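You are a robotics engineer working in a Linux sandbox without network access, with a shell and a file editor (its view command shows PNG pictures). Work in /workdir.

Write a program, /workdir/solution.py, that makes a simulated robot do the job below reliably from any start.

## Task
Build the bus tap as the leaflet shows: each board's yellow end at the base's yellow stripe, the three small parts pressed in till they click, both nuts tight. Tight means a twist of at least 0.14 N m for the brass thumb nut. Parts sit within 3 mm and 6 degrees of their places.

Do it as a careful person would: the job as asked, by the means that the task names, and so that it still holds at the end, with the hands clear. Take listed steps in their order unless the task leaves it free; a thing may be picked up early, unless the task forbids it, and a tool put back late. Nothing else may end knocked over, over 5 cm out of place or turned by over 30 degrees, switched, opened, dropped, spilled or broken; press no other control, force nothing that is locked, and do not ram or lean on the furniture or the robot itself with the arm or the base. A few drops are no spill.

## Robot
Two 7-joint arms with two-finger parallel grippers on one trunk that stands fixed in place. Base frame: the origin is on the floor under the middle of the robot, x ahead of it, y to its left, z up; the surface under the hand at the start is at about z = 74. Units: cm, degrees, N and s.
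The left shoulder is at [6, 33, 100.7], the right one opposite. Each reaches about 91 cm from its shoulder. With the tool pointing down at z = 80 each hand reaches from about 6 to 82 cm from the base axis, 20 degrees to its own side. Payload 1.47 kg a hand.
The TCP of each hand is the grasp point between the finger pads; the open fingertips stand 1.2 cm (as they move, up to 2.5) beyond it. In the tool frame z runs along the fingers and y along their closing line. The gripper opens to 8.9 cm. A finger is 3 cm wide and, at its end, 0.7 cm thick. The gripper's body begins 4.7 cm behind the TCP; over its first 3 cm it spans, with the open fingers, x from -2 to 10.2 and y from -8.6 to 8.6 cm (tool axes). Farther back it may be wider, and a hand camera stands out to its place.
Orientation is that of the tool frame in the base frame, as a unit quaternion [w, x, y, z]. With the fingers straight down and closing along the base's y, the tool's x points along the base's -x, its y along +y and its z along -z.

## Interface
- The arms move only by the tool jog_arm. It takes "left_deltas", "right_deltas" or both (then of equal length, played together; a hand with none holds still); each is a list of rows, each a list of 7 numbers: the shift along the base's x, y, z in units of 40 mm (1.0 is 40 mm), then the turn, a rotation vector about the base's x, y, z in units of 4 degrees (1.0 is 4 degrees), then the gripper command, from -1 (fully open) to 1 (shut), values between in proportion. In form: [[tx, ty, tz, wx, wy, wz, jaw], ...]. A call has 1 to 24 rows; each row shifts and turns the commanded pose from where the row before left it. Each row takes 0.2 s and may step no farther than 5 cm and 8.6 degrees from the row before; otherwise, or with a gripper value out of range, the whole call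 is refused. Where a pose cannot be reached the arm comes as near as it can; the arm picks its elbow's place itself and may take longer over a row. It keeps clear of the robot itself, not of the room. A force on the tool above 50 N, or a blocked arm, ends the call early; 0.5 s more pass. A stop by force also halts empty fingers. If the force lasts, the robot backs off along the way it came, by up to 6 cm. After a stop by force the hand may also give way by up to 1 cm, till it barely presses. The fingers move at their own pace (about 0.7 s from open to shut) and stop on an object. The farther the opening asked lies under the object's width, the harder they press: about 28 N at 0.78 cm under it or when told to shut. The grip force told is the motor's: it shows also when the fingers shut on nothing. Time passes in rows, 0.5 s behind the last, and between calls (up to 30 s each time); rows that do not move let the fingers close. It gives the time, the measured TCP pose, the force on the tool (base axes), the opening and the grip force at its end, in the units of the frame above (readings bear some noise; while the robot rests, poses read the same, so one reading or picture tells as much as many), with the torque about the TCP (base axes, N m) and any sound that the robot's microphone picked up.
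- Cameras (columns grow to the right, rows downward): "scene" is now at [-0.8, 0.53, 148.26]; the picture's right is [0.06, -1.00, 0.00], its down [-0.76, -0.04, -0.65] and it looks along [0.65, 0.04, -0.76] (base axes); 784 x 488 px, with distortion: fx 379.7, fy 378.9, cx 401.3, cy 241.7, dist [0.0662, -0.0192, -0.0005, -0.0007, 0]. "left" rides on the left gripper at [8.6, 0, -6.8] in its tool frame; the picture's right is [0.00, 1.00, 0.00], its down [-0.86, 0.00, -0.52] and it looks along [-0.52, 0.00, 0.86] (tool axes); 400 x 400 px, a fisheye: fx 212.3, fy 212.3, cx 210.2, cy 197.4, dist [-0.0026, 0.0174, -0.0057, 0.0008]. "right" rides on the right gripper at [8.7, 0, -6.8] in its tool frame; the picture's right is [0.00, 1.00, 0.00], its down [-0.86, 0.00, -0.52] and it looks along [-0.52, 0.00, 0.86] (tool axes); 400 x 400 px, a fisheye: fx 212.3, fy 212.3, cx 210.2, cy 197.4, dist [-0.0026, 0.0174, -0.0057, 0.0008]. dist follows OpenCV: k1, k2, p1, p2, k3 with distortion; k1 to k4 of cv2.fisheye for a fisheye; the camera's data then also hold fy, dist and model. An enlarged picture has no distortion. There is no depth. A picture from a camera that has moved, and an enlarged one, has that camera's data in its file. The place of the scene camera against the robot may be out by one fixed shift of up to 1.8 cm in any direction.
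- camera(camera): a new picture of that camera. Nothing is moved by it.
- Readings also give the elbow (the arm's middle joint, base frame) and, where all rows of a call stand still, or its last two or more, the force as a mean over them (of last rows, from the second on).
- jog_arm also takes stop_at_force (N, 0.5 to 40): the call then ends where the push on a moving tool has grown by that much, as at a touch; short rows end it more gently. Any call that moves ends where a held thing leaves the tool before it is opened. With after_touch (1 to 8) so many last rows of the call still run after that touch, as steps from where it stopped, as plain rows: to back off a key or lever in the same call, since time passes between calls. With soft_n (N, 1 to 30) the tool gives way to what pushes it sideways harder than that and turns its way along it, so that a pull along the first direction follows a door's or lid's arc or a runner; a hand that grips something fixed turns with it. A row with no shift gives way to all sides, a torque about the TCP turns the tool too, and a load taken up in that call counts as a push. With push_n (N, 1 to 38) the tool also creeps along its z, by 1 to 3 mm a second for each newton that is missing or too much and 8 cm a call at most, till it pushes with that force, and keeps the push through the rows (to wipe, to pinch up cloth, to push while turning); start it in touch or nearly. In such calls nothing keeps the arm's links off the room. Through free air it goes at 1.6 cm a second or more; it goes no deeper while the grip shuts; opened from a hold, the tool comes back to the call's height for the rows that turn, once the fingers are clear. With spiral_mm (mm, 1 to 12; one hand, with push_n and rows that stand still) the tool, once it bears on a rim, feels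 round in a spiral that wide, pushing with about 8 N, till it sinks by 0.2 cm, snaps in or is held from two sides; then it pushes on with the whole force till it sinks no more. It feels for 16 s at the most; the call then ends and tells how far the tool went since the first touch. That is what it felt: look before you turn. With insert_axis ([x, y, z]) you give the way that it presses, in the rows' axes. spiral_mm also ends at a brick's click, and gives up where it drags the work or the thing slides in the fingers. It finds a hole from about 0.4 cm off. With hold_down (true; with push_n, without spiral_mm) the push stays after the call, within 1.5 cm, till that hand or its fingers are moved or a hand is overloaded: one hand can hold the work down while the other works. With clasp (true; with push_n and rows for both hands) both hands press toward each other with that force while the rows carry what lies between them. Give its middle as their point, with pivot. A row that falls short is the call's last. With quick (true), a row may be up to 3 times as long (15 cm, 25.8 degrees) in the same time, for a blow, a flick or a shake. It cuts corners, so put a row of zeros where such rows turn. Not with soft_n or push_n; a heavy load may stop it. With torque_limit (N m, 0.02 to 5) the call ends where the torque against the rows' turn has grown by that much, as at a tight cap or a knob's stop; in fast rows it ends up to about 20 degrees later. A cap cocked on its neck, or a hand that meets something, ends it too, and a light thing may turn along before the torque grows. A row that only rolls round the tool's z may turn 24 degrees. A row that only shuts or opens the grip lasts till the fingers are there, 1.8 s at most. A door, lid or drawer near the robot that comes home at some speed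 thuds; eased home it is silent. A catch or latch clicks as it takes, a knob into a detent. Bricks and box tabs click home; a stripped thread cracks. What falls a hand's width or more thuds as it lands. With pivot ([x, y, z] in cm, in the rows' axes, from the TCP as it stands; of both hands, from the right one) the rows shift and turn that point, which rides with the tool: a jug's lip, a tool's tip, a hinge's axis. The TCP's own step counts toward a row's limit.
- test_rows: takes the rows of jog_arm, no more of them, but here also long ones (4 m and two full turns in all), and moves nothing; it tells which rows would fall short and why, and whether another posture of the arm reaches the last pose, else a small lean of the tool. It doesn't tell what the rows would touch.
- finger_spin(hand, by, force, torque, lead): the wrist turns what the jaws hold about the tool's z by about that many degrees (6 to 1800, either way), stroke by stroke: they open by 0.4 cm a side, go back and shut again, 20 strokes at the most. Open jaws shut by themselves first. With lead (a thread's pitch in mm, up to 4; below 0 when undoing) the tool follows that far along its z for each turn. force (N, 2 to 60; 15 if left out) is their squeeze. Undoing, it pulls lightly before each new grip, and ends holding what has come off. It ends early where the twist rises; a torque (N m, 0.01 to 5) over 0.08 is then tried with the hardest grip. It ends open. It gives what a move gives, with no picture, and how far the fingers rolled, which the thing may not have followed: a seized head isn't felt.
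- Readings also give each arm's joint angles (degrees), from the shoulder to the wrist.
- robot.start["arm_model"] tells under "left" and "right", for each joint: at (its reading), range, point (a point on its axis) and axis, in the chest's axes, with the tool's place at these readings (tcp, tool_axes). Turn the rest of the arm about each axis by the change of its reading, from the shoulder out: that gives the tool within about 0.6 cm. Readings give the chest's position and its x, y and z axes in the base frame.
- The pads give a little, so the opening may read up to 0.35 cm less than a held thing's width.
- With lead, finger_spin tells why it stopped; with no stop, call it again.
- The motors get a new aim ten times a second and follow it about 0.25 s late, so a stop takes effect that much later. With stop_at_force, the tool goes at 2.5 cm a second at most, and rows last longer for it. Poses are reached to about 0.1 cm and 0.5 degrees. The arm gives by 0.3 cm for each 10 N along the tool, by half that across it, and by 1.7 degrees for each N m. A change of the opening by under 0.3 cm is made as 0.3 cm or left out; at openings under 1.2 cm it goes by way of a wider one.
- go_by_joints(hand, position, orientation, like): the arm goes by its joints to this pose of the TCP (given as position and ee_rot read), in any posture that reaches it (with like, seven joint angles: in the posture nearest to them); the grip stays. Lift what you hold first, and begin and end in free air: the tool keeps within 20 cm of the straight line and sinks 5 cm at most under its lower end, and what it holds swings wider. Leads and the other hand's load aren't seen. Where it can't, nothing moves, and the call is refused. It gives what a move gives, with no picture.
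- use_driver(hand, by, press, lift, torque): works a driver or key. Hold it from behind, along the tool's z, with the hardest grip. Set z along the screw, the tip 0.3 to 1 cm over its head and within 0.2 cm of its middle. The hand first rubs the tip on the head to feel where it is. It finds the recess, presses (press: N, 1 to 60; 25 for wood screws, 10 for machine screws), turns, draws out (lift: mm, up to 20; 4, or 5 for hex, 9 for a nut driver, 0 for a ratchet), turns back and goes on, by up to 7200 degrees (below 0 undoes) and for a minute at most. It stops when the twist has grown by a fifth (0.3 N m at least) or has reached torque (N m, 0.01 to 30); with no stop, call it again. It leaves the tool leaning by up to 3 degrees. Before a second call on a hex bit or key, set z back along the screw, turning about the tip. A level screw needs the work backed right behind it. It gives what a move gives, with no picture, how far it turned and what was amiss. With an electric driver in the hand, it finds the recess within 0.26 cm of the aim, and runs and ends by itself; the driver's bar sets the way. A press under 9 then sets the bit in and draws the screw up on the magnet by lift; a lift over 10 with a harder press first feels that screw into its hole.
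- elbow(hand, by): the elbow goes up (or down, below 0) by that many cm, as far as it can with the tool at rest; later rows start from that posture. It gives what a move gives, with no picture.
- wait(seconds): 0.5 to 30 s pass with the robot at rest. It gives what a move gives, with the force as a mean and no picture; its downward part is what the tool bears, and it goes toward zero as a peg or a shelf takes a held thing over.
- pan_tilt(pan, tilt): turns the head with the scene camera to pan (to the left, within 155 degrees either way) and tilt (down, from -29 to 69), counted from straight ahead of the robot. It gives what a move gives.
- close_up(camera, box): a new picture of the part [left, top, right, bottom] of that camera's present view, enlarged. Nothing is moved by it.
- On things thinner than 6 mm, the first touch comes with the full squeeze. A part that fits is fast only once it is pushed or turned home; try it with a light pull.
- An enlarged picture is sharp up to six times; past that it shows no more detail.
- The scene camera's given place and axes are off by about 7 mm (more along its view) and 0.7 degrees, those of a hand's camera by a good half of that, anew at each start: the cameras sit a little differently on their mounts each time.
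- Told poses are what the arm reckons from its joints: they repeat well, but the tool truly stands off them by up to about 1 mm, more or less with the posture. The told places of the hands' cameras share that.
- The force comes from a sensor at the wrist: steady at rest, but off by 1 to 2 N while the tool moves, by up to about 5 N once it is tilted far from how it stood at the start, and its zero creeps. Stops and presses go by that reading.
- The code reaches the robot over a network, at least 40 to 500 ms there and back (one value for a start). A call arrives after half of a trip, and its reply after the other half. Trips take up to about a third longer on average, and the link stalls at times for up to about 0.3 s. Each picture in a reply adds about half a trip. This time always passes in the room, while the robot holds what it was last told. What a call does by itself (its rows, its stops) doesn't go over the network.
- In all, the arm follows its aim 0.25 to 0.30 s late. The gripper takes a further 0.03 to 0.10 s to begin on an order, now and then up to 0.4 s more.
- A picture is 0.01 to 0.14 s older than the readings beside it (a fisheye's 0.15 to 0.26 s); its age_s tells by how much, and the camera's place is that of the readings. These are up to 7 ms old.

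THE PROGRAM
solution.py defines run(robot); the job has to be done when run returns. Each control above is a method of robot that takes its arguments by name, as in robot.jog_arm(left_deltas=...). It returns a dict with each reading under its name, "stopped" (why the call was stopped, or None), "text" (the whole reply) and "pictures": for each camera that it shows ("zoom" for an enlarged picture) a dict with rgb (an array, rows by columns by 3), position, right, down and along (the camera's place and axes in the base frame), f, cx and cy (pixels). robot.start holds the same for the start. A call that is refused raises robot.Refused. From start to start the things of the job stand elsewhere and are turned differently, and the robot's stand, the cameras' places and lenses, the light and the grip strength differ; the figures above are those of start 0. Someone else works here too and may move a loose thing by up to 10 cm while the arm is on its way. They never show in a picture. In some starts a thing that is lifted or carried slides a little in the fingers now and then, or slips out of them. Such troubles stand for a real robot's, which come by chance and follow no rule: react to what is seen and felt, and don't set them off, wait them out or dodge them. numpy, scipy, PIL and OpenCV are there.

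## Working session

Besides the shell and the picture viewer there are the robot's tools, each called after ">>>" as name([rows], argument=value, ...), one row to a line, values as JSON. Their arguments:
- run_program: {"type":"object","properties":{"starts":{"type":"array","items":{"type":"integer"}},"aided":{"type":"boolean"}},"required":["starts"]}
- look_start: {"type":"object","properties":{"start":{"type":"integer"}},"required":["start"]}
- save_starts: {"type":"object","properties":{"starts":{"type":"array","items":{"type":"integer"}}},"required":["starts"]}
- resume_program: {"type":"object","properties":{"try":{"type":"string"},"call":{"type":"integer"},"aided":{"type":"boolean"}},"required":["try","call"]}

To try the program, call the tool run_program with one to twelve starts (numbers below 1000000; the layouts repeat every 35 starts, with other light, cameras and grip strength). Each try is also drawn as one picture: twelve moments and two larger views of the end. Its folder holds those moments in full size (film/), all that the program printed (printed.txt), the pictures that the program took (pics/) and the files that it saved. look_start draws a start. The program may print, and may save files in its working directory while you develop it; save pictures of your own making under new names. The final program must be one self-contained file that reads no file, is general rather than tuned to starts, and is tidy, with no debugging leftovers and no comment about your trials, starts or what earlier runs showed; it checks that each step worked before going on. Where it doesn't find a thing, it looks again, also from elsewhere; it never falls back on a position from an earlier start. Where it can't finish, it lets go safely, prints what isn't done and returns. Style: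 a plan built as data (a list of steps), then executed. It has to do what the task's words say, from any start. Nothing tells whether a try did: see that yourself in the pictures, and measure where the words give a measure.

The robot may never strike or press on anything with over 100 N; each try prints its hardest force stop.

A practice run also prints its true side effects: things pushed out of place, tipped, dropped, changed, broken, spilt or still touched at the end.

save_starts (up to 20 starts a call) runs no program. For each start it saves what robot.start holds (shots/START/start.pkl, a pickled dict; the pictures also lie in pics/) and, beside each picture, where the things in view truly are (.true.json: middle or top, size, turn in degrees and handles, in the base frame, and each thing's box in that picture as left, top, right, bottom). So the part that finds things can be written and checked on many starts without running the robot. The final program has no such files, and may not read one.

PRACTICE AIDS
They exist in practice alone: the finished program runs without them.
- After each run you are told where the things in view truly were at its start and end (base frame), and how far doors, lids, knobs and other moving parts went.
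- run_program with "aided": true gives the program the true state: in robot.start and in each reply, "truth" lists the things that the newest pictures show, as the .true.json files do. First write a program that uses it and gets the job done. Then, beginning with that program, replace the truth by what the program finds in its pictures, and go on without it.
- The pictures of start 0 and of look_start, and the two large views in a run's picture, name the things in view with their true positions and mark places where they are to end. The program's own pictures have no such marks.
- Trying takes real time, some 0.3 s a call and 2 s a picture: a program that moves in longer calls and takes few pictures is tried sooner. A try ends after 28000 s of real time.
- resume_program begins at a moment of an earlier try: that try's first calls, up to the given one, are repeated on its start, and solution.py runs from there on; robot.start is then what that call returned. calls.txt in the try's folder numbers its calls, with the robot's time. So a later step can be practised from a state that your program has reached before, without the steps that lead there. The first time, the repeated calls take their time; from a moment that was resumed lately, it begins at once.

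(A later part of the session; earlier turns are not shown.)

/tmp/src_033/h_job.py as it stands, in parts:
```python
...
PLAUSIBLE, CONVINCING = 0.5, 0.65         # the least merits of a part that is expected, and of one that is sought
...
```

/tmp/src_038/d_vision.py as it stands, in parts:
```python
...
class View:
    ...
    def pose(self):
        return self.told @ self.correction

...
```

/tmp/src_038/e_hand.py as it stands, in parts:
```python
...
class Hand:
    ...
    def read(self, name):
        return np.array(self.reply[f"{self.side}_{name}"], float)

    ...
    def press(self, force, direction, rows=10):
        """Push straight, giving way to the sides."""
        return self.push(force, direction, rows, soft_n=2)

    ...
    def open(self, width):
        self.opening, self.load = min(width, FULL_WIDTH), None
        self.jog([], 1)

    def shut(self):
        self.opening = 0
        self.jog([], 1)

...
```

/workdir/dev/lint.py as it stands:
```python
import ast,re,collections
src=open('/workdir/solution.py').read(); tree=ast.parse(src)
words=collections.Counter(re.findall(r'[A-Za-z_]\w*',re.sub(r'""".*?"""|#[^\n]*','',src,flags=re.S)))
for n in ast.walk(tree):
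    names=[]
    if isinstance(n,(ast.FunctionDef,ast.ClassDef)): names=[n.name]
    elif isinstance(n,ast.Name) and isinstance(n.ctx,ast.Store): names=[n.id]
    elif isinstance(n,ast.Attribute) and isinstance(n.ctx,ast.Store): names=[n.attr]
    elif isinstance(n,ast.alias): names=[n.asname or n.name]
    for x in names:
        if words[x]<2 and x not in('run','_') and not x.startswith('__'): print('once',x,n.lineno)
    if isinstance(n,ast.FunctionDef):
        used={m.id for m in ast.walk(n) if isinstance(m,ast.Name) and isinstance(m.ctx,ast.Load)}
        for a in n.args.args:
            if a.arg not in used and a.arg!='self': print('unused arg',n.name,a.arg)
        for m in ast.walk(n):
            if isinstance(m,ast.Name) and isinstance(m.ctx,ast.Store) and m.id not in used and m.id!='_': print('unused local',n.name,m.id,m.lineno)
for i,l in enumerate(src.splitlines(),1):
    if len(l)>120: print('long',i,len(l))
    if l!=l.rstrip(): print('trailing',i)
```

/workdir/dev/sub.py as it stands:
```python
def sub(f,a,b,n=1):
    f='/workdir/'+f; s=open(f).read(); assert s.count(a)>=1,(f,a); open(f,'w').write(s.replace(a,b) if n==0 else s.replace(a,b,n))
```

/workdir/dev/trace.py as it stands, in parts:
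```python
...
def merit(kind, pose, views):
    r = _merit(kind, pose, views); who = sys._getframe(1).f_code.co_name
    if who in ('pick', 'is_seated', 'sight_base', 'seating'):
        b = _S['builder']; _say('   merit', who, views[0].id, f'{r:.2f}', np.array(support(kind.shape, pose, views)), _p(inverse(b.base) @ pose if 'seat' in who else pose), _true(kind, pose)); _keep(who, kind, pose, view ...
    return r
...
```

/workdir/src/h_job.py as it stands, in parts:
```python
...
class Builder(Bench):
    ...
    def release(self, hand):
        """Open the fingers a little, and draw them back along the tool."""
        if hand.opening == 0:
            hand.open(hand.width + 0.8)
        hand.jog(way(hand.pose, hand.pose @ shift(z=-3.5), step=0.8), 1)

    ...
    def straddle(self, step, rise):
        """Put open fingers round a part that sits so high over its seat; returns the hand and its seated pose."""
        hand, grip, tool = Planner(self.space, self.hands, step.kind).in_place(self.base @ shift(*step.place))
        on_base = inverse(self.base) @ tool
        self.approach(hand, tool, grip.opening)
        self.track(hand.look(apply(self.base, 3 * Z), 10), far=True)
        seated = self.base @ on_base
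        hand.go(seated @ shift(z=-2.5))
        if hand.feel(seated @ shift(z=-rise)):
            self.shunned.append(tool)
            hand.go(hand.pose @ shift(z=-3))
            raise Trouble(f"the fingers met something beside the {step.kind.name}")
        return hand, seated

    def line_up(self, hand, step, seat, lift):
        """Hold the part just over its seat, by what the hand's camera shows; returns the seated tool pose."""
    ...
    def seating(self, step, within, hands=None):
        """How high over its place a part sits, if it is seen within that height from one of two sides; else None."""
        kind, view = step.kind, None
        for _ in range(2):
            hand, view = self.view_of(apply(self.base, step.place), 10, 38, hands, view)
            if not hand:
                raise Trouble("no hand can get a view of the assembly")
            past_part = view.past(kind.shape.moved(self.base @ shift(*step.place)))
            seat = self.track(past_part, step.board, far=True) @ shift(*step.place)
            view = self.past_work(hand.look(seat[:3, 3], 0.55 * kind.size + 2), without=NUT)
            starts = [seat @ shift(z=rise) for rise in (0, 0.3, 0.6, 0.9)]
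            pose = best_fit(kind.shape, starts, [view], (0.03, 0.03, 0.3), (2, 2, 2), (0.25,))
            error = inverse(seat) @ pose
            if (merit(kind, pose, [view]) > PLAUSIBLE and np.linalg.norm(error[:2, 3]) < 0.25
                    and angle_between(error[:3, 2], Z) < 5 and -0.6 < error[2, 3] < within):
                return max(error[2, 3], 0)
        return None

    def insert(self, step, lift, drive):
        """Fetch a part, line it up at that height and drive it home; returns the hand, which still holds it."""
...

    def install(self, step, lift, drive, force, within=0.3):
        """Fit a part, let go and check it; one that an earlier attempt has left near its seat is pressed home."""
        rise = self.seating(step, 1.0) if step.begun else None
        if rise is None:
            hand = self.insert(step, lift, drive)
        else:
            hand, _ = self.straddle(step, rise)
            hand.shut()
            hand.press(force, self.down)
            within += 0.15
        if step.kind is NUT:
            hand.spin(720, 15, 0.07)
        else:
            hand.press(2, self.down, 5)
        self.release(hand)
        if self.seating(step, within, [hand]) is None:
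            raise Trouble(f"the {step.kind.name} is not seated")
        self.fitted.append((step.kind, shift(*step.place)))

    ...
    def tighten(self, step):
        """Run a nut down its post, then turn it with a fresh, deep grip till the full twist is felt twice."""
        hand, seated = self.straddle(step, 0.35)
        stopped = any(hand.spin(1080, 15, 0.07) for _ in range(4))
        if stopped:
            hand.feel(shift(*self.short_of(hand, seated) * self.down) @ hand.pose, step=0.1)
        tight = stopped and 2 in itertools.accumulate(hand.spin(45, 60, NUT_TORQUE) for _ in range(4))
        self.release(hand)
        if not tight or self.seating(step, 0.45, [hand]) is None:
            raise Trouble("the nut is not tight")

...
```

View /tmp/g.png

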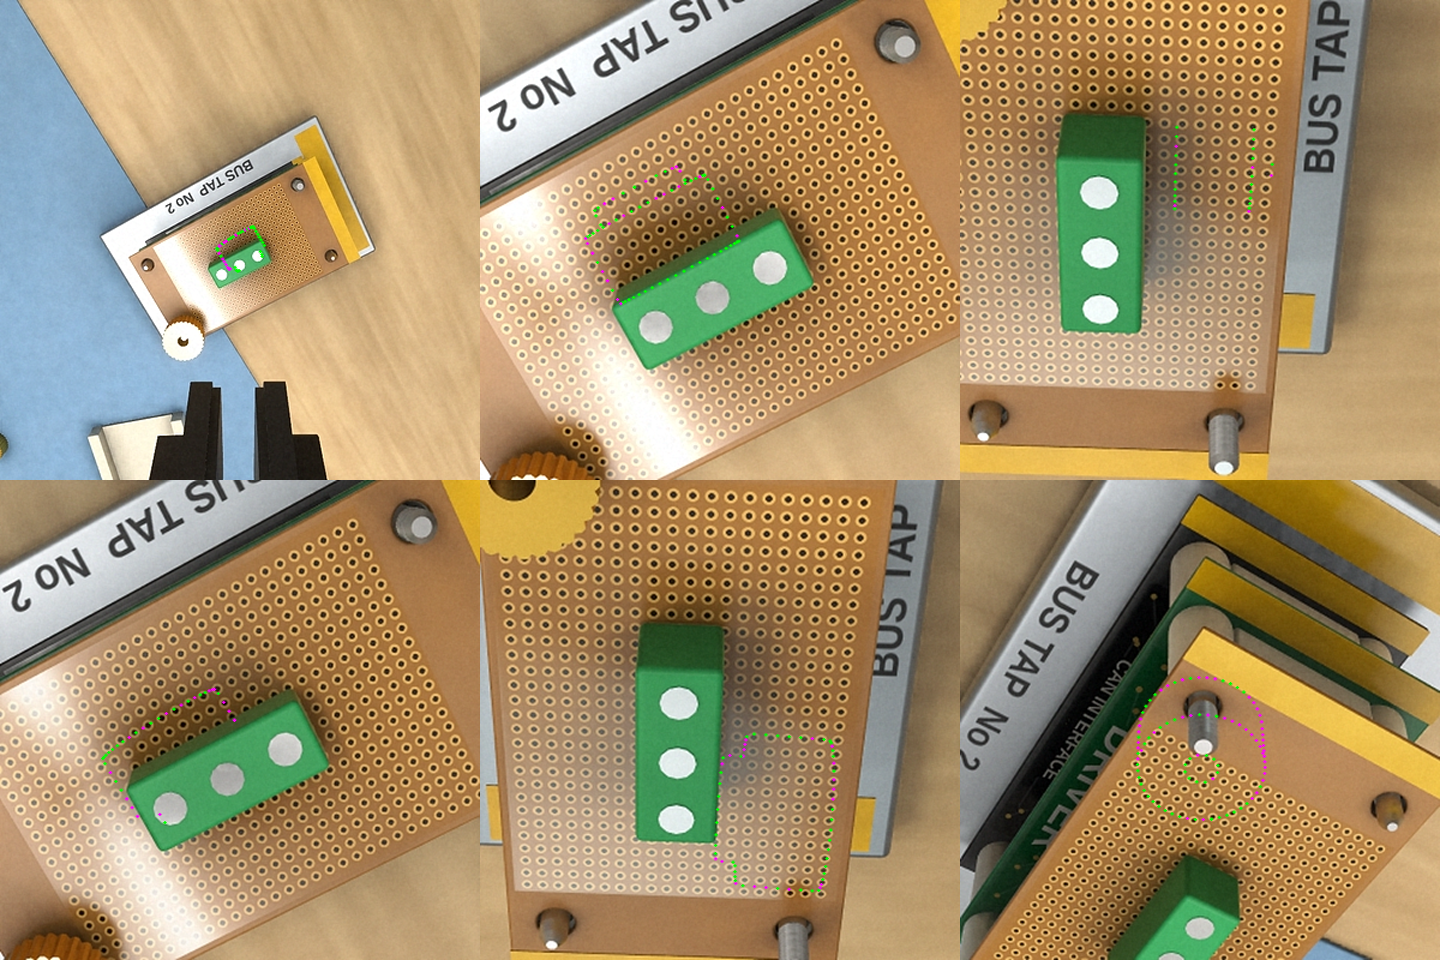

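```bash
cd /workdir; python3 - <<'EOF'
exec(open('/workdir/dev/sub.py').read())
sub('src/h_job.py','''    def install(self, step, lift, drive, force, within=0.3):
        """Fit a part, let go and check it; one that an earlier attempt has left near its seat is pressed home."""
        rise = self.seating(step, 1.0) if step.begun else None
        if rise is None:
            hand = self.insert(step, lift, drive)
        else:
            hand, _ = self.straddle(step, rise)
            hand.shut()
            hand.press(force, self.down)
            within += 0.15
''','''    def regrip(self, step):
        """Grip a part that sits near its seat; returns the hand, or None if the part isn't there."""
        rise = self.seating(step, 1.0)
        if rise is None:
            return None
        hand, grip, _ = self.straddle(step, rise)
        hand.shut()
        if hand.width > grip.width - 0.35:
            return hand
        self.release(hand)
        return None

    def install(self, step, lift, drive, force, within=0.3):
        """Fit a part, let go and check it; one that an earlier attempt has left near its seat is pressed home."""
        hand = self.regrip(step) if step.begun else None
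        if hand:
            hand.press(force, self.down)
            within += 0.15
        else:
            hand = self.insert(step, lift, drive)
''')
sub('src/h_job.py','''        """Put open fingers round a part that sits so high over its seat; returns the hand and its seated pose."""''',
'''        """Put open fingers round a part that sits so high over its seat; returns hand, grip and seated tool pose."""''')
sub('src/h_job.py','''        return hand, seated

    def line_up''','''        return hand, grip, seated

    def line_up''')
sub('src/h_job.py','hand, seated = self.straddle(step, 0.35)','hand, _, seated = self.straddle(step, 0.35)')
sub('src/h_job.py','if (merit(kind, pose, [view]) > PLAUSIBLE and np.linalg.norm(error[:2, 3]) < 0.25','if (merit(kind, pose, [view]) > 0.55 and np.linalg.norm(error[:2, 3]) < 0.25')
EOF
dev/make.sh final; python3 dev/lint.py; dev/make.sh 0 10; cp -r src /tmp/src_039
```

```text
2012 solution.py
once row 712
once letter 712
2109 solution.py
```

>>> run_program(starts=[316,318,319,321,322,323,324,325,326,327,328,330])

```text
start 316: the program ran to its end; ended at 1561 s after 655 calls; force stops 0; side effects: none; picture: runs/039_start316/film.png
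truly, at the start (base frame, cm): bus tap base middle [54.0, -1.0, 78.2], turned -90.0 degrees; black interface board middle [56.9, 24.6, 76.1], turned -1.0 degrees; green driver board middle [57.1, 33.4, 76.1], turned -1.0 degrees; brown perfboard middle [47.0, 14.7, 74.9], turned -172.0 degrees; white spacer bar middle [70.9, -26.9, 75.4], turned -30.0 degrees; white spacer bar middle [51.1, -20.9, 75.4], turned -44.0 degrees; white spacer bar middle [51.7, -13.6, 75.4], turned 43.0 degrees; white spacer bar middle [35.5, -24.3, 75.2], turned 36.0 degrees; blue transceiver module middle [57.3, -13.6, 75.2], turned 178.0 degrees; red isolator module middle [42.1, -2.8, 75.0], turned -79.0 degrees; purple resistor plug middle [57.7, -21.0, 74.8], turned 154.0 degrees; brass thumb nut middle [62.9, 2.7, 74.9], turned -33.0 degrees; brass thumb nut middle [61.9, -4.9, 74.9], turned -8.0 degrees; teal battery cell middle [53.3, -38.5, 78.1], turned -90.0 degrees; teal battery cell middle [57.3, -38.5, 78.1], turned -90.0 degrees; module stand middle [64.8, -17.6, 74.8], turned -90.0 degrees
truly, at the end (base frame, cm): bus tap base middle [53.5, -1.0, 78.2], turned -90.0 degrees; black interface board middle [53.4, -0.7, 76.3], turned -90.0 degrees; green driver board middle [53.4, -0.7, 78.8], turned -90.0 degrees; brown perfboard middle [53.4, -0.7, 81.6], turned -90.0 degrees; white spacer bar middle [53.4, -5.3, 79.7], turned -90.0 degrees; white spacer bar middle [53.5, -5.3, 77.2], turned 90.0 degrees; white spacer bar middle [53.5, 3.3, 77.2], turned 90.0 degrees; white spacer bar middle [53.5, 3.3, 79.7], turned -90.0 degrees; blue transceiver module middle [53.4, 0.7, 77.1], turned -90.0 degrees; red isolator module middle [53.4, -2.7, 77.1], turned -90.0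 degrees; purple resistor plug middle [53.4, -2.5, 79.6], turned -90.0 degrees; brass thumb nut middle [55.5, -5.3, 81.8], turned 43.0 degrees; brass thumb nut middle [51.5, 3.3, 81.8], turned 68.0 degrees; teal battery cell middle [51.3, -43.3, 78.1], turned -90.0 degrees; red knurled nut middle [58.2, 62.1, 85.9], turned -90.0 degrees; teal battery cell middle [53.3, -38.5, 78.1], turned -90.0 degrees
The bus tap is built.
calls 655 clock 1560.9 real 3274

start 318: the program ran to its end; ended at 1632 s after 810 calls; force stops 0; side effects: none; picture: runs/039_start318/film.png
truly, at the start (base frame, cm): bus tap base middle [59.3, 5.8, 78.2], turned 40.0 degrees; black interface board middle [66.7, 31.0, 76.1], turned -27.0 degrees; green driver board middle [70.7, 38.8, 76.1], turned -27.0 degrees; brown perfboard middle [59.6, 24.6, 76.3], turned 142.0 degrees; white spacer bar middle [73.5, -21.0, 75.3], turned 77.0 degrees; white spacer bar middle [66.2, -7.4, 75.4], turned -161.0 degrees; white spacer bar middle [47.3, -10.6, 75.2], turned -139.0 degrees; white spacer bar middle [84.3, -19.2, 75.4], turned -158.0 degrees; blue transceiver module middle [71.3, 11.7, 75.2], turned -48.0 degrees; red isolator module middle [61.8, -14.3, 75.2], turned -174.0 degrees; purple resistor plug middle [43.3, -0.5, 74.6], turned -59.0 degrees; brass thumb nut middle [76.0, 9.1, 74.9], turned 14.0 degrees; brass thumb nut middle [71.7, 5.2, 74.9], turned -37.0 degrees; teal battery cell middle [63.3, -28.5, 78.1], turned -90.0 degrees; teal battery cell middle [61.3, -33.3, 78.1], turned -90.0 degrees; teal battery cell middle [67.3, -28.5, 78.1], turned -90.0 degrees
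truly, at the end (base frame, cm): bus tap base middle [59.3, 5.9, 78.2], turned 40.0 degrees; black interface board middle [59.0, 5.8, 76.3], turned 40.0 degrees; green driver board middle [70.7, 38.8, 76.1], turned -27.0 degrees; brown perfboard middle [59.6, 24.6, 76.3], turned 142.0 degrees; white spacer bar middle [73.5, -21.0, 75.3], turned 77.0 degrees; white spacer bar middle [66.2, -7.4, 75.4], turned -161.0 degrees; white spacer bar middle [47.3, -10.6, 75.2], turned -139.0 degrees; white spacer bar middle [84.3, -19.2, 75.4], turned -158.0 degrees; blue transceiver module middle [45.1, 17.8, 75.0], turned -135.0 degrees; red isolator module middle [61.8, -14.3, 75.2], turned -174.0 degrees; purple resistor plug middle [43.3, -0.5, 74.6], turned -59.0 degrees; brass thumb nut middle [76.0, 9.1, 74.9], turned 14.0 degrees; brass thumb nut middle [71.7, 5.2, 74.9], turned -37.0 degrees; teal battery cell middle [61.3, -33.3, 78.1], turned -90.0 degrees; new gear middle [62.2, 57.1, 74.8], turned -90.0 degrees; teal battery cell middle [65.3, -33.3, 78.1], turned -90.0 degrees
Trouble: the base was not found.
Trouble: the base was not found.
Trouble: the base was not found.
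Trouble: the base was not found.
Trouble: the base was not found.
Trouble: the blue module is no longer where it was.
Trouble: the blue module is no longer where it was.
Trouble: the blue module is no longer where it was.
Trouble: the blue module is no longer where it was.
Trouble: the blue module is no longer where it was.
Trouble: the blue module does not sit in the fingers as it should.
Trouble: no blue module was found where a hand can take it.
Trouble: no blue module was found where a hand can take it.
Trouble: the blue module does not sit in the fingers as it should.
Trouble: no blue module was found where a hand can take it.
Not done: plug in (blue module), plug in (red module), stack (spacer), stack (spacer), stack (green board), plug in (purple plug), stack (spacer), stack (spacer), stack (brown board), stack (nut), stack (nut), tighten (nut), tighten (nut).
calls 810 clock 1632.2 real 2419

start 319: the program ran to its end; ended at 1388 s after 661 calls; force stops 0; side effects: none; picture: runs/039_start319/film.png
truly, at the start (base frame, cm): bus tap base middle [59.3, 10.8, 78.2], turned -94.0 degrees; black interface board middle [59.1, 33.2, 76.1], turned 11.0 degrees; green driver board middle [57.5, 41.9, 76.1], turned 11.0 degrees; brown perfboard middle [68.9, 19.7, 75.8], turned -89.0 degrees; white spacer bar middle [47.1, 5.5, 75.2], turned -102.0 degrees; white spacer bar middle [47.2, 10.9, 75.2], turned 163.0 degrees; white spacer bar middle [55.5, -2.7, 75.4], turned 70.0 degrees; white spacer bar middle [46.3, -2.8, 75.2], turned -23.0 degrees; blue transceiver module middle [63.0, -5.5, 75.2], turned -121.0 degrees; red isolator module middle [72.5, -15.2, 75.4], turned -175.0 degrees; purple resistor plug middle [62.5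, -22.9, 74.8], turned -84.0 degrees; brass thumb nut middle [70.8, 10.4, 74.9], turned -119.0 degrees; teal battery cell middle [58.3, -28.5, 78.1], turned -90.0 degrees; teal battery cell middle [56.3, -33.3, 78.1], turned -90.0 degrees; teal battery cell middle [62.3, -28.5, 78.1], turned -90.0 degrees; teal battery cell middle [60.3, -33.3, 78.1], turned -90.0 degrees
truly, at the end (base frame, cm): bus tap base middle [58.2, 10.7, 78.2], turned -98.0 degrees; black interface board middle [58.2, 11.0, 76.3], turned -98.0 degrees; green driver board middle [58.2, 11.0, 78.8], turned -98.0 degrees; brown perfboard middle [58.3, 11.0, 81.6], turned -98.0 degrees; white spacer bar middle [57.6, 6.5, 77.2], turned 82.0 degrees; white spacer bar middle [58.7, 14.9, 77.2], turned 82.0 degrees; white spacer bar middle [58.8, 14.9, 79.7], turned 82.0 degrees; white spacer bar middle [57.6, 6.5, 79.7], turned 82.0 degrees; blue transceiver module middle [58.4, 12.4, 77.1], turned -98.0 degrees; purple resistor plug middle [58.0, 9.3, 79.6], turned 83.0 degrees; brass thumb nut middle [56.8, 15.2, 81.8], turned 87.0 degrees; brass thumb nut middle [59.6, 6.1, 81.8], turned -169.0 degrees; teal battery cell middle [56.3, -33.3, 78.1], turned -90.0 degrees; new gear middle [57.2, 57.1, 74.8], turned -90.0 degrees; teal battery cell middle [60.3, -33.3, 78.1], turned -90.0 degrees; teal battery cell middle [58.3, -28.5, 78.1], turned -90.0 degrees
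The bus tap is built.
calls 661 clock 1388.3 real 3097

start 321: the program ran to its end; ended at 1472 s after 690 calls; force stops 0; side effects: none; picture: runs/039_start321/film.png
truly, at the start (base frame, cm): bus tap base middle [50.4, 8.5, 78.1], turned 172.0 degrees; black interface board middle [61.6, 28.9, 76.1], turned -32.0 degrees; green driver board middle [66.3, 36.4, 76.1], turned -32.0 degrees; brown perfboard middle [66.8, 10.3, 76.1], turned 112.0 degrees; white spacer bar middle [52.9, -11.9, 75.4], turned 92.0 degrees; white spacer bar middle [71.0, -15.9, 75.4], turned 103.0 degrees; white spacer bar middle [43.5, -13.4, 75.2], turned -6.0 degrees; white spacer bar middle [58.6, -5.9, 75.4], turned -16.0 degrees; blue transceiver module middle [71.8, -23.5, 75.2], turned 91.0 degrees; red isolator module middle [37.4, -16.1, 75.0], turned 159.0 degrees; purple resistor plug middle [38.7, -3.4, 74.6], turned -161.0 degrees; brass thumb nut middle [50.9, -1.9, 74.9], turned 137.0 degrees; teal battery cell middle [53.3, -33.5, 78.1], turned -90.0 degrees; teal battery cell middle [57.3, -33.5, 78.1], turned -90.0 degrees; teal battery cell middle [51.3, -38.3, 78.1], turned -90.0 degrees; module stand middle [64.8, -12.6, 74.8], turned -90.0 degrees
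truly, at the end (base frame, cm): bus tap base middle [49.7, 9.0, 78.1], turned 168.0 degrees; black interface board middle [50.0, 9.0, 76.2], turned 169.0 degrees; green driver board middle [49.9, 9.0, 78.7], turned 168.0 degrees; brown perfboard middle [49.9, 9.0, 81.5], turned 168.0 degrees; white spacer bar middle [53.9, 8.1, 77.1], turned -12.0 degrees; white spacer bar middle [53.8, 8.2, 79.7], turned 168.0 degrees; white spacer bar middle [45.5, 9.9, 79.5], turned -12.0 degrees; white spacer bar middle [45.5, 9.9, 77.0], turned -12.0 degrees; blue transceiver module middle [51.3, 8.7, 77.0], turned 169.0 degrees; red isolator module middle [48.0, 9.4, 76.9], turned 169.0 degrees; purple resistor plug middle [48.2, 9.4, 79.5], turned 168.0 degrees; brass thumb nut middle [54.2, 10.1, 81.7], turned 125.0 degrees; brass thumb nut middle [45.0, 7.9, 81.6], turned 115.0 degrees; teal battery cell middle [51.3, -38.3, 78.1], turned -90.0 degrees; new gear middle [52.2, 52.1, 74.8], turned -90.0 degrees; teal battery cell middle [55.3, -38.3, 78.1], turned -90.0 degrees
Trouble: the nut slipped out of the fingers.
The bus tap is built.
calls 690 clock 1472.0 real 3386

start 322: the program ran to its end; ended at 1328 s after 594 calls; force stops 0; side effects: none; picture: runs/039_start322/film.png
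truly, at the start (base frame, cm): bus tap base middle [54.8, -0.1, 78.2], turned -90.0 degrees; black interface board middle [56.5, 23.0, 76.1], turned 9.0 degrees; green driver board middle [55.1, 31.7, 76.1], turned 9.0 degrees; brown perfboard middle [51.6, 12.9, 75.8], turned 168.0 degrees; white spacer bar middle [49.2, -25.1, 75.4], turned -31.0 degrees; white spacer bar middle [43.5, -10.2, 75.2], turned 142.0 degrees; white spacer bar middle [42.5, -17.7, 75.2], turned -136.0 degrees; white spacer bar middle [52.2, -16.9, 75.4], turned -78.0 degrees; blue transceiver module middle [50.5, -11.4, 75.2], turned -160.0 degrees; red isolator module middle [77.7, -21.7, 75.2], turned 154.0 degrees; purple resistor plug middle [53.3, -31.3, 74.7], turned -151.0 degrees; brass thumb nut middle [65.3, 0.0, 74.9], turned 20.0 degrees; brass thumb nut middle [55.4, -11.3, 74.9], turned -145.0 degrees; board rest middle [56.8, 23.0, 74.9], turned -81.0 degrees; teal battery cell middle [53.3, -38.5, 78.1], turned -90.0 degrees; teal battery cell middle [57.3, -38.5, 78.1], turned -90.0 degrees
truly, at the end (base frame, cm): bus tap base middle [54.2, 0.1, 78.2], turned -91.0 degrees; black interface board middle [54.1, 0.3, 76.3], turned -90.0 degrees; green driver board middle [54.2, 0.3, 78.8], turned -91.0 degrees; brown perfboard middle [54.2, 0.3, 81.6], turned -91.0 degrees; white spacer bar middle [54.2, 4.3, 77.2], turned 90.0 degrees; white spacer bar middle [54.1, -4.2, 79.7], turned 89.0 degrees; white spacer bar middle [54.3, 4.3, 79.7], turned -91.0 degrees; white spacer bar middle [54.1, -4.2, 77.2], turned -91.0 degrees; blue transceiver module middle [54.1, 1.7, 77.1], turned -90.0 degrees; red isolator module middle [54.1, -1.7, 77.1], turned -90.0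 degrees; purple resistor plug middle [54.2, -1.4, 79.6], turned 90.0 degrees; brass thumb nut middle [52.2, 4.4, 81.8], turned 180.0 degrees; brass thumb nut middle [56.1, -4.3, 81.8], turned 23.0 degrees; teal battery cell middle [51.3, -43.3, 78.1], turned -90.0 degrees; red knurled nut middle [58.2, 62.1, 85.9], turned -90.0 degrees; teal battery cell middle [53.3, -38.5, 78.1], turned -90.0 degrees
The bus tap is built.
calls 594 clock 1328.1 real 3159

start 323: the program ran to its end; ended at 1410 s after 674 calls; force stops 0; side effects: none; picture: runs/039_start323/film.png
truly, at the start (base frame, cm): bus tap base middle [56.1, 4.1, 78.2], turned 5.0 degrees; black interface board middle [57.4, 23.4, 76.1], turned -5.0 degrees; green driver board middle [58.3, 32.1, 76.1], turned -5.0 degrees; brown perfboard middle [70.2, 18.2, 75.6], turned -86.0 degrees; white spacer bar middle [69.6, -0.3, 75.4], turned 86.0 degrees; white spacer bar middle [62.5, -10.9, 75.4], turned -157.0 degrees; white spacer bar middle [65.1, -26.3, 75.4], turned 64.0 degrees; white spacer bar middle [69.2, 6.4, 75.4], turned -156.0 degrees; blue transceiver module middle [43.5, -5.1, 75.0], turned 75.0 degrees; red isolator module middle [46.3, -21.6, 75.0], turned 135.0 degrees; purple resistor plug middle [57.9, -19.2, 74.8], turned 155.0 degrees; brass thumb nut middle [72.3, 12.3, 74.9], turned 94.0 degrees; brass thumb nut middle [60.0, -4.1, 74.9], turned 82.0 degrees; teal battery cell middle [58.3, -33.5, 78.1], turned -90.0 degrees; teal battery cell middle [56.3, -38.3, 78.1], turned -90.0 degrees; teal battery cell middle [62.3, -33.5, 78.1], turned -90.0 degrees
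truly, at the end (base frame, cm): bus tap base middle [55.2, 4.7, 78.1], turned 2.0 degrees; black interface board middle [54.9, 4.7, 76.2], turned 2.0 degrees; green driver board middle [54.8, 4.6, 78.7], turned 2.0 degrees; brown perfboard middle [54.9, 4.7, 81.5], turned 2.0 degrees; white spacer bar middle [59.5, 4.9, 77.1], turned 2.0 degrees; white spacer bar middle [50.9, 4.5, 79.5], turned -178.0 degrees; white spacer bar middle [50.9, 4.5, 77.0], turned 2.0 degrees; white spacer bar middle [59.4, 4.9, 79.7], turned 2.0 degrees; blue transceiver module middle [53.5, 4.7, 76.9], turned 2.0 degrees; red isolator module middle [56.9, 4.8, 77.0], turned 2.0 degrees; purple resistor plug middle [56.5, 4.7, 79.5], turned -178.0 degrees; brass thumb nut middle [50.9, 2.5, 81.6], turned -166.0 degrees; brass thumb nut middle [59.4, 6.9, 81.7], turned 23.0 degrees; teal battery cell middle [56.3, -38.3, 78.1], turned -90.0 degrees; new gear middle [57.2, 52.1, 74.8], turned -90.0 degrees; teal battery cell middle [60.3, -38.3, 78.1], turned -90.0 degrees
Trouble: the red module slipped out of the fingers.
The bus tap is built.
calls 674 clock 1409.5 real 3274

start 324: the program ran to its end; ended at 1365 s after 616 calls; force stops 0; side effects: none; picture: runs/039_start324/film.png
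truly, at the start (base frame, cm): bus tap base middle [55.7, 11.0, 78.2], turned -92.0 degrees; black interface board middle [58.9, 33.6, 76.1], turned 12.0 degrees; green driver board middle [57.1, 42.2, 76.1], turned 12.0 degrees; brown perfboard middle [60.8, 25.0, 76.3], turned 12.0 degrees; white spacer bar middle [44.9, 10.9, 75.3], turned 79.0 degrees; white spacer bar middle [56.2, -7.7, 75.4], turned -160.0 degrees; white spacer bar middle [49.5, -4.7, 75.4], turned -81.0 degrees; white spacer bar middle [65.5, -22.9, 75.4], turned 91.0 degrees; blue transceiver module middle [48.7, -23.6, 75.2], turned -69.0 degrees; red isolator module middle [70.3, -18.1, 75.2], turned -157.0 degrees; purple resistor plug middle [37.7, 12.1, 74.6], turned -161.0 degrees; brass thumb nut middle [67.8, 17.6, 74.9], turned 21.0 degrees; brass thumb nut middle [50.6, 0.0, 74.9], turned 172.0 degrees; teal battery cell middle [53.3, -28.5, 78.1], turned -90.0 degrees; teal battery cell middle [57.3, -28.5, 78.1], turned -90.0 degrees; teal battery cell middle [51.3, -33.3, 78.1], turned -90.0 degrees
truly, at the end (base frame, cm): bus tap base middle [55.5, 10.7, 78.2], turned -95.0 degrees; black interface board middle [55.4, 11.0, 76.3], turned -95.0 degrees; green driver board middle [55.5, 11.1, 78.8], turned -95.0 degrees; brown perfboard middle [55.5, 11.1, 81.6], turned -95.0 degrees; white spacer bar middle [55.8, 15.0, 77.2], turned -95.0 degrees; white spacer bar middle [55.1, 6.5, 79.7], turned -95.0 degrees; white spacer bar middle [55.1, 6.5, 77.2], turned 85.0 degrees; white spacer bar middle [55.8, 15.0, 79.7], turned 85.0 degrees; blue transceiver module middle [55.5, 12.4, 77.1], turned -95.0 degrees; red isolator module middle [55.3, 9.0, 77.1], turned -95.0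 degrees; purple resistor plug middle [55.3, 9.4, 79.6], turned -95.0 degrees; brass thumb nut middle [53.8, 15.2, 81.8], turned -17.0 degrees; brass thumb nut middle [57.1, 6.3, 81.8], turned -163.0 degrees; teal battery cell middle [51.3, -33.3, 78.1], turned -90.0 degrees; new gear middle [52.2, 57.1, 74.8], turned -90.0 degrees; teal battery cell middle [55.3, -33.3, 78.1], turned -90.0 degrees
Trouble: the right hand finds no way to where it should go.
The bus tap is built.
calls 616 clock 1365.1 real 3146

start 325: the program ran to its end; ended at 1402 s after 675 calls; force stops 0; side effects: none; picture: runs/039_start325/film.png
truly, at the start (base frame, cm): bus tap base middle [54.8, 9.9, 78.2], turned -90.0 degrees; black interface board middle [53.2, 33.1, 76.1], turned -4.0 degrees; green driver board middle [53.8, 41.8, 76.1], turned -4.0 degrees; brown perfboard middle [44.0, 1.4, 74.9], turned -62.0 degrees; white spacer bar middle [42.8, 16.2, 75.2], turned -15.0 degrees; white spacer bar middle [34.7, -16.3, 75.2], turned -9.0 degrees; white spacer bar middle [73.0, -6.6, 75.4], turned 159.0 degrees; white spacer bar middle [56.4, -4.3, 75.4], turned 164.0 degrees; blue transceiver module middle [51.0, -12.5, 75.2], turned 77.0 degrees; red isolator module middle [61.7, -1.9, 75.2], turned 155.0 degrees; purple resistor plug middle [55.3, -20.4, 74.8], turned -173.0 degrees; brass thumb nut middle [66.1, 12.3, 74.9], turned -107.0 degrees; brass thumb nut middle [63.4, 7.1, 74.9], turned -160.0 degrees; teal battery cell middle [53.3, -28.5, 78.1], turned -90.0 degrees; teal battery cell middle [57.3, -28.5, 78.1], turned -90.0 degrees; teal battery cell middle [51.3, -33.3, 78.1], turned -90.0 degrees
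truly, at the end (base frame, cm): bus tap base middle [54.6, 10.0, 78.2], turned -92.0 degrees; black interface board middle [54.6, 10.3, 76.3], turned -92.0 degrees; green driver board middle [54.6, 10.2, 78.8], turned -92.0 degrees; brown perfboard middle [54.6, 10.3, 81.6], turned -92.0 degrees; white spacer bar middle [54.8, 14.3, 77.2], turned -92.0 degrees; white spacer bar middle [54.8, 14.3, 79.7], turned -92.0 degrees; white spacer bar middle [54.4, 5.7, 79.7], turned 88.0 degrees; white spacer bar middle [54.4, 5.7, 77.2], turned -92.0 degrees; blue transceiver module middle [54.6, 11.7, 77.1], turned -92.0 degrees; red isolator module middle [54.5, 8.3, 77.1], turned -92.0 degrees; purple resistor plug middle [54.5, 8.5, 79.6], turned -92.0 degrees; brass thumb nut middle [56.5, 5.6, 81.8], turned 52.0 degrees; brass thumb nut middle [52.8, 14.4, 81.8], turned 72.0 degrees; teal battery cell middle [51.3, -33.3, 78.1], turned -90.0 degrees; new gear middle [52.2, 57.1, 74.8], turned -90.0 degrees; teal battery cell middle [55.3, -33.3, 78.1], turned -90.0 degrees
The bus tap is built.
calls 675 clock 1401.7 real 3360

start 326: the program ran to its end; ended at 1962 s after 1095 calls; force stops 0; side effects: none; picture: runs/039_start326/film.png
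truly, at the start (base frame, cm): bus tap base middle [59.8, 14.9, 78.2], turned -90.0 degrees; black interface board middle [64.8, 37.3, 76.1], turned -2.0 degrees; green driver board middle [65.1, 46.1, 76.1], turned -2.0 degrees; brown perfboard middle [49.2, 21.9, 74.9], turned 76.0 degrees; white spacer bar middle [62.9, -9.3, 75.4], turned -136.0 degrees; white spacer bar middle [59.0, 0.0, 75.4], turned -89.0 degrees; white spacer bar middle [55.7, -8.8, 75.4], turned 170.0 degrees; white spacer bar middle [72.6, 13.1, 75.4], turned -138.0 degrees; blue transceiver module middle [47.2, 0.8, 75.0], turned -81.0 degrees; red isolator module middle [43.9, -6.4, 75.0], turned -11.0 degrees; purple resistor plug middle [75.5, -7.3, 74.8], turned -115.0 degrees; brass thumb nut middle [72.0, 19.2, 74.9], turned 157.0 degrees; brass thumb nut middle [67.5, 14.2, 74.9], turned 0.0 degrees; teal battery cell middle [58.3, -23.5, 78.1], turned -90.0 degrees; teal battery cell middle [62.3, -23.5, 78.1], turned -90.0 degrees; teal battery cell middle [56.3, -28.3, 78.1], turned -90.0 degrees
truly, at the end (base frame, cm): bus tap base middle [59.6, 15.1, 78.2], turned -91.0 degrees; black interface board middle [59.6, 15.5, 76.3], turned -91.0 degrees; green driver board middle [70.9, 37.8, 75.0], turned -11.0 degrees; brown perfboard middle [59.6, 15.4, 79.1], turned -91.0 degrees; white spacer bar middle [59.6, 10.9, 77.2], turned -91.0 degrees; white spacer bar middle [59.6, 19.4, 77.2], turned -91.0 degrees; white spacer bar middle [55.7, -8.8, 75.4], turned 170.0 degrees; white spacer bar middle [72.6, 13.1, 75.4], turned -138.0 degrees; blue transceiver module middle [59.6, 16.9, 77.1], turned -91.0 degrees; red isolator module middle [59.6, 13.5, 77.1], turned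 -91.0 degrees; purple resistor plug middle [45.4, 39.5, 75.0], turned 46.0 degrees; brass thumb nut middle [72.0, 19.2, 74.9], turned 157.0 degrees; brass thumb nut middle [67.5, 14.2, 74.9], turned 0.0 degrees; teal battery cell middle [56.3, -28.3, 78.1], turned -90.0 degrees; battery pack base middle [61.8, -52.2, 78.3], turned -90.0 degrees; new gear middle [57.2, 62.1, 74.8], turned -90.0 degrees
Trouble: the black board slipped out of the fingers.
Trouble: the green board slipped out of the fingers.
Trouble: the purple plug does not go into its place.
Trouble: the purple plug does not go into its place.
Trouble: the purple plug can't be lined up over its place.
Trouble: the purple plug slipped out of the fingers.
Trouble: the purple plug does not go into its place.
Trouble: the purple plug does not go into its place.
Trouble: the purple plug does not go into its place.
Trouble: the purple plug slipped out of the fingers.
Trouble: the purple plug can't be lined up over its place.
Trouble: the fingers did not get hold of the purple plug.
Not done: plug in (purple plug), stack (spacer), stack (spacer), stack (brown board), stack (nut), stack (nut), tighten (nut), tighten (nut).
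calls 1095 clock 1962.4 real 4030

start 327: the program ran to its end; ended at 1526 s after 684 calls; force stops 0; side effects: none; picture: runs/039_start327/film.png
truly, at the start (base frame, cm): bus tap base middle [54.8, -0.1, 78.2], turned -90.0 degrees; black interface board middle [53.6, 23.3, 76.1], turned 7.0 degrees; green driver board middle [52.5, 32.0, 76.1], turned 7.0 degrees; brown perfboard middle [54.7, 14.6, 76.3], turned 7.0 degrees; white spacer bar middle [57.3, -12.1, 75.4], turned -170.0 degrees; white spacer bar middle [49.0, -25.9, 75.4], turned -173.0 degrees; white spacer bar middle [53.2, -19.4, 75.4], turned -114.0 degrees; white spacer bar middle [42.4, 0.6, 75.2], turned -174.0 degrees; blue transceiver module middle [62.9, 7.3, 75.2], turned -168.0 degrees; red isolator module middle [52.3, -11.7, 75.2], turned -99.0 degrees; purple resistor plug middle [71.1, -11.9, 74.8], turned -180.0 degrees; brass thumb nut middle [68.4, -1.5, 74.9], turned 3.0 degrees; brass thumb nut middle [71.9, 3.8, 74.9], turned -64.0 degrees; board rest middle [53.9, 23.3, 74.9], turned -83.0 degrees; teal battery cell middle [53.3, -38.5, 78.1], turned -90.0 degrees; new gear middle [52.2, 47.1, 74.8], turned -90.0 degrees
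truly, at the end (base frame, cm): bus tap base middle [54.3, -0.2, 78.2], turned -91.0 degrees; black interface board middle [54.3, 0.0, 76.3], turned -91.0 degrees; green driver board middle [54.3, 0.0, 78.8], turned -91.0 degrees; brown perfboard middle [54.4, 0.0, 81.6], turned -91.0 degrees; white spacer bar middle [54.4, 4.0, 79.7], turned -91.0 degrees; white spacer bar middle [54.3, -4.5, 77.2], turned -90.0 degrees; white spacer bar middle [54.4, 4.0, 77.2], turned -91.0 degrees; white spacer bar middle [54.3, -4.6, 79.7], turned 89.0 degrees; blue transceiver module middle [54.3, 1.4, 77.1], turned -91.0 degrees; red isolator module middle [54.3, -2.0, 77.1], turned -91.0 degrees; brass thumb nut middle [56.3, -4.5, 81.8], turned 149.0 degrees; brass thumb nut middle [52.4, 4.1, 81.8], turned -25.0 degrees; teal battery cell middle [51.3, -43.3, 78.1], turned -90.0 degrees; red knurled nut middle [58.2, 62.1, 85.9], turned -90.0 degrees; teal battery cell middle [53.3, -38.5, 78.1], turned -90.0 degrees; teal battery cell middle [55.3, -43.3, 78.1], turned -90.0 degrees
The bus tap is built.
calls 684 clock 1525.9 real 3324

start 328: the program ran to its end; ended at 1315 s after 641 calls; force stops 0; side effects: none; picture: runs/039_start328/film.png
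truly, at the start (base frame, cm): bus tap base middle [59.4, -5.9, 78.2], turned -92.0 degrees; black interface board middle [58.3, 17.3, 76.1], turned 10.0 degrees; green driver board middle [56.7, 26.0, 76.1], turned 10.0 degrees; brown perfboard middle [69.8, 8.5, 74.9], turned 86.0 degrees; white spacer bar middle [49.2, -12.4, 75.2], turned -9.0 degrees; white spacer bar middle [73.9, -12.2, 75.4], turned 24.0 degrees; white spacer bar middle [44.3, -25.5, 75.2], turned 69.0 degrees; white spacer bar middle [53.7, -29.9, 75.4], turned 59.0 degrees; blue transceiver module middle [45.9, -1.9, 75.0], turned 103.0 degrees; red isolator module middle [66.1, -29.1, 75.6], turned -146.0 degrees; purple resistor plug middle [54.0, -36.4, 74.8], turned 62.0 degrees; brass thumb nut middle [71.3, -2.7, 74.9], turned 125.0 degrees; brass thumb nut middle [68.2, -13.0, 74.9], turned 70.0 degrees; teal battery cell middle [58.3, -43.5, 78.1], turned -90.0 degrees; teal battery cell middle [62.3, -43.5, 78.1], turned -90.0 degrees; teal battery cell middle [56.3, -48.3, 78.1], turned -90.0 degrees
truly, at the end (base frame, cm): bus tap base middle [59.0, -6.0, 78.2], turned -92.0 degrees; black interface board middle [58.9, -5.8, 76.3], turned -92.0 degrees; green driver board middle [59.0, -5.8, 78.8], turned -92.0 degrees; brown perfboard middle [59.0, -5.8, 81.6], turned -92.0 degrees; white spacer bar middle [59.1, -1.8, 79.7], turned 88.0 degrees; white spacer bar middle [58.8, -10.3, 79.7], turned 88.0 degrees; white spacer bar middle [58.8, -10.3, 77.2], turned 88.0 degrees; white spacer bar middle [59.1, -1.8, 77.2], turned 88.0 degrees; blue transceiver module middle [59.0, -4.3, 77.1], turned -92.0 degrees; red isolator module middle [58.9, -7.7, 77.1], turned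 -92.0 degrees; purple resistor plug middle [58.9, -7.5, 79.6], turned -91.0 degrees; brass thumb nut middle [60.9, -10.4, 81.8], turned -114.0 degrees; brass thumb nut middle [57.1, -1.6, 81.8], turned 131.0 degrees; teal battery cell middle [56.3, -48.3, 78.1], turned -90.0 degrees; red knurled nut middle [63.2, 57.1, 85.9], turned -90.0 degrees; stripped gear middle [60.1, 57.1, 81.2], turned -90.0 degrees
The bus tap is built.
calls 641 clock 1314.9 real 3150

start 330: the program ran to its end; ended at 1559 s after 751 calls; force stops 0; side effects: none; picture: runs/039_start330/film.png
truly, at the start (base frame, cm): bus tap base middle [64.2, 0.3, 78.2], turned -86.0 degrees; black interface board middle [72.6, 23.6, 76.1], turned 25.0 degrees; green driver board middle [68.9, 31.6, 76.1], turned 25.0 degrees; brown perfboard middle [72.7, -16.3, 75.8], turned 109.0 degrees; white spacer bar middle [64.9, -14.8, 75.4], turned 170.0 degrees; white spacer bar middle [52.5, -4.2, 75.2], turned -80.0 degrees; white spacer bar middle [47.5, -30.6, 75.2], turned 48.0 degrees; white spacer bar middle [63.0, -23.3, 75.4], turned -121.0 degrees; blue transceiver module middle [45.6, -2.2, 75.0], turned 91.0 degrees; red isolator module middle [57.4, -26.0, 75.2], turned 109.0 degrees; purple resistor plug middle [51.2, 0.2, 74.6], turned 64.0 degrees; brass thumb nut middle [78.7, 3.7, 74.9], turned -66.0 degrees; brass thumb nut middle [77.2, -6.4, 74.9], turned -104.0 degrees; teal battery cell middle [63.3, -38.5, 78.1], turned -90.0 degrees; teal battery cell middle [61.3, -43.3, 78.1], turned -90.0 degrees
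truly, at the end (base frame, cm): bus tap base middle [64.0, 0.3, 78.2], turned -89.0 degrees; black interface board middle [64.0, 0.5, 76.3], turned -89.0 degrees; green driver board middle [64.0, 0.6, 78.8], turned -89.0 degrees; brown perfboard middle [64.0, 0.5, 81.6], turned -89.0 degrees; white spacer bar middle [64.1, -4.1, 79.7], turned -89.0 degrees; white spacer bar middle [63.9, 4.5, 79.7], turned 91.0 degrees; white spacer bar middle [64.1, -4.0, 77.2], turned -89.0 degrees; white spacer bar middle [63.9, 4.5, 77.2], turned -90.0 degrees; blue transceiver module middle [64.0, 1.9, 77.1], turned -89.0 degrees; red isolator module middle [64.0, -1.5, 77.1], turned -89.0 degrees; purple resistor plug middle [64.0, -1.1, 79.6], turned 91.0 degrees; brass thumb nut middle [66.1, -4.0, 81.8], turned -42.0 degrees; brass thumb nut middle [62.0, 4.5, 81.8], turned -9.0 degrees; teal battery cell middle [61.3, -43.3, 78.1], turned -90.0 degrees; teal battery cell middle [63.3, -38.5, 78.1], turned -90.0 degrees; new gear middle [62.2, 47.1, 74.8], turned -90.0 degrees
Trouble: the nut can't be lined up over its place.
The bus tap is built.
calls 751 clock 1559.3 real 3482
```

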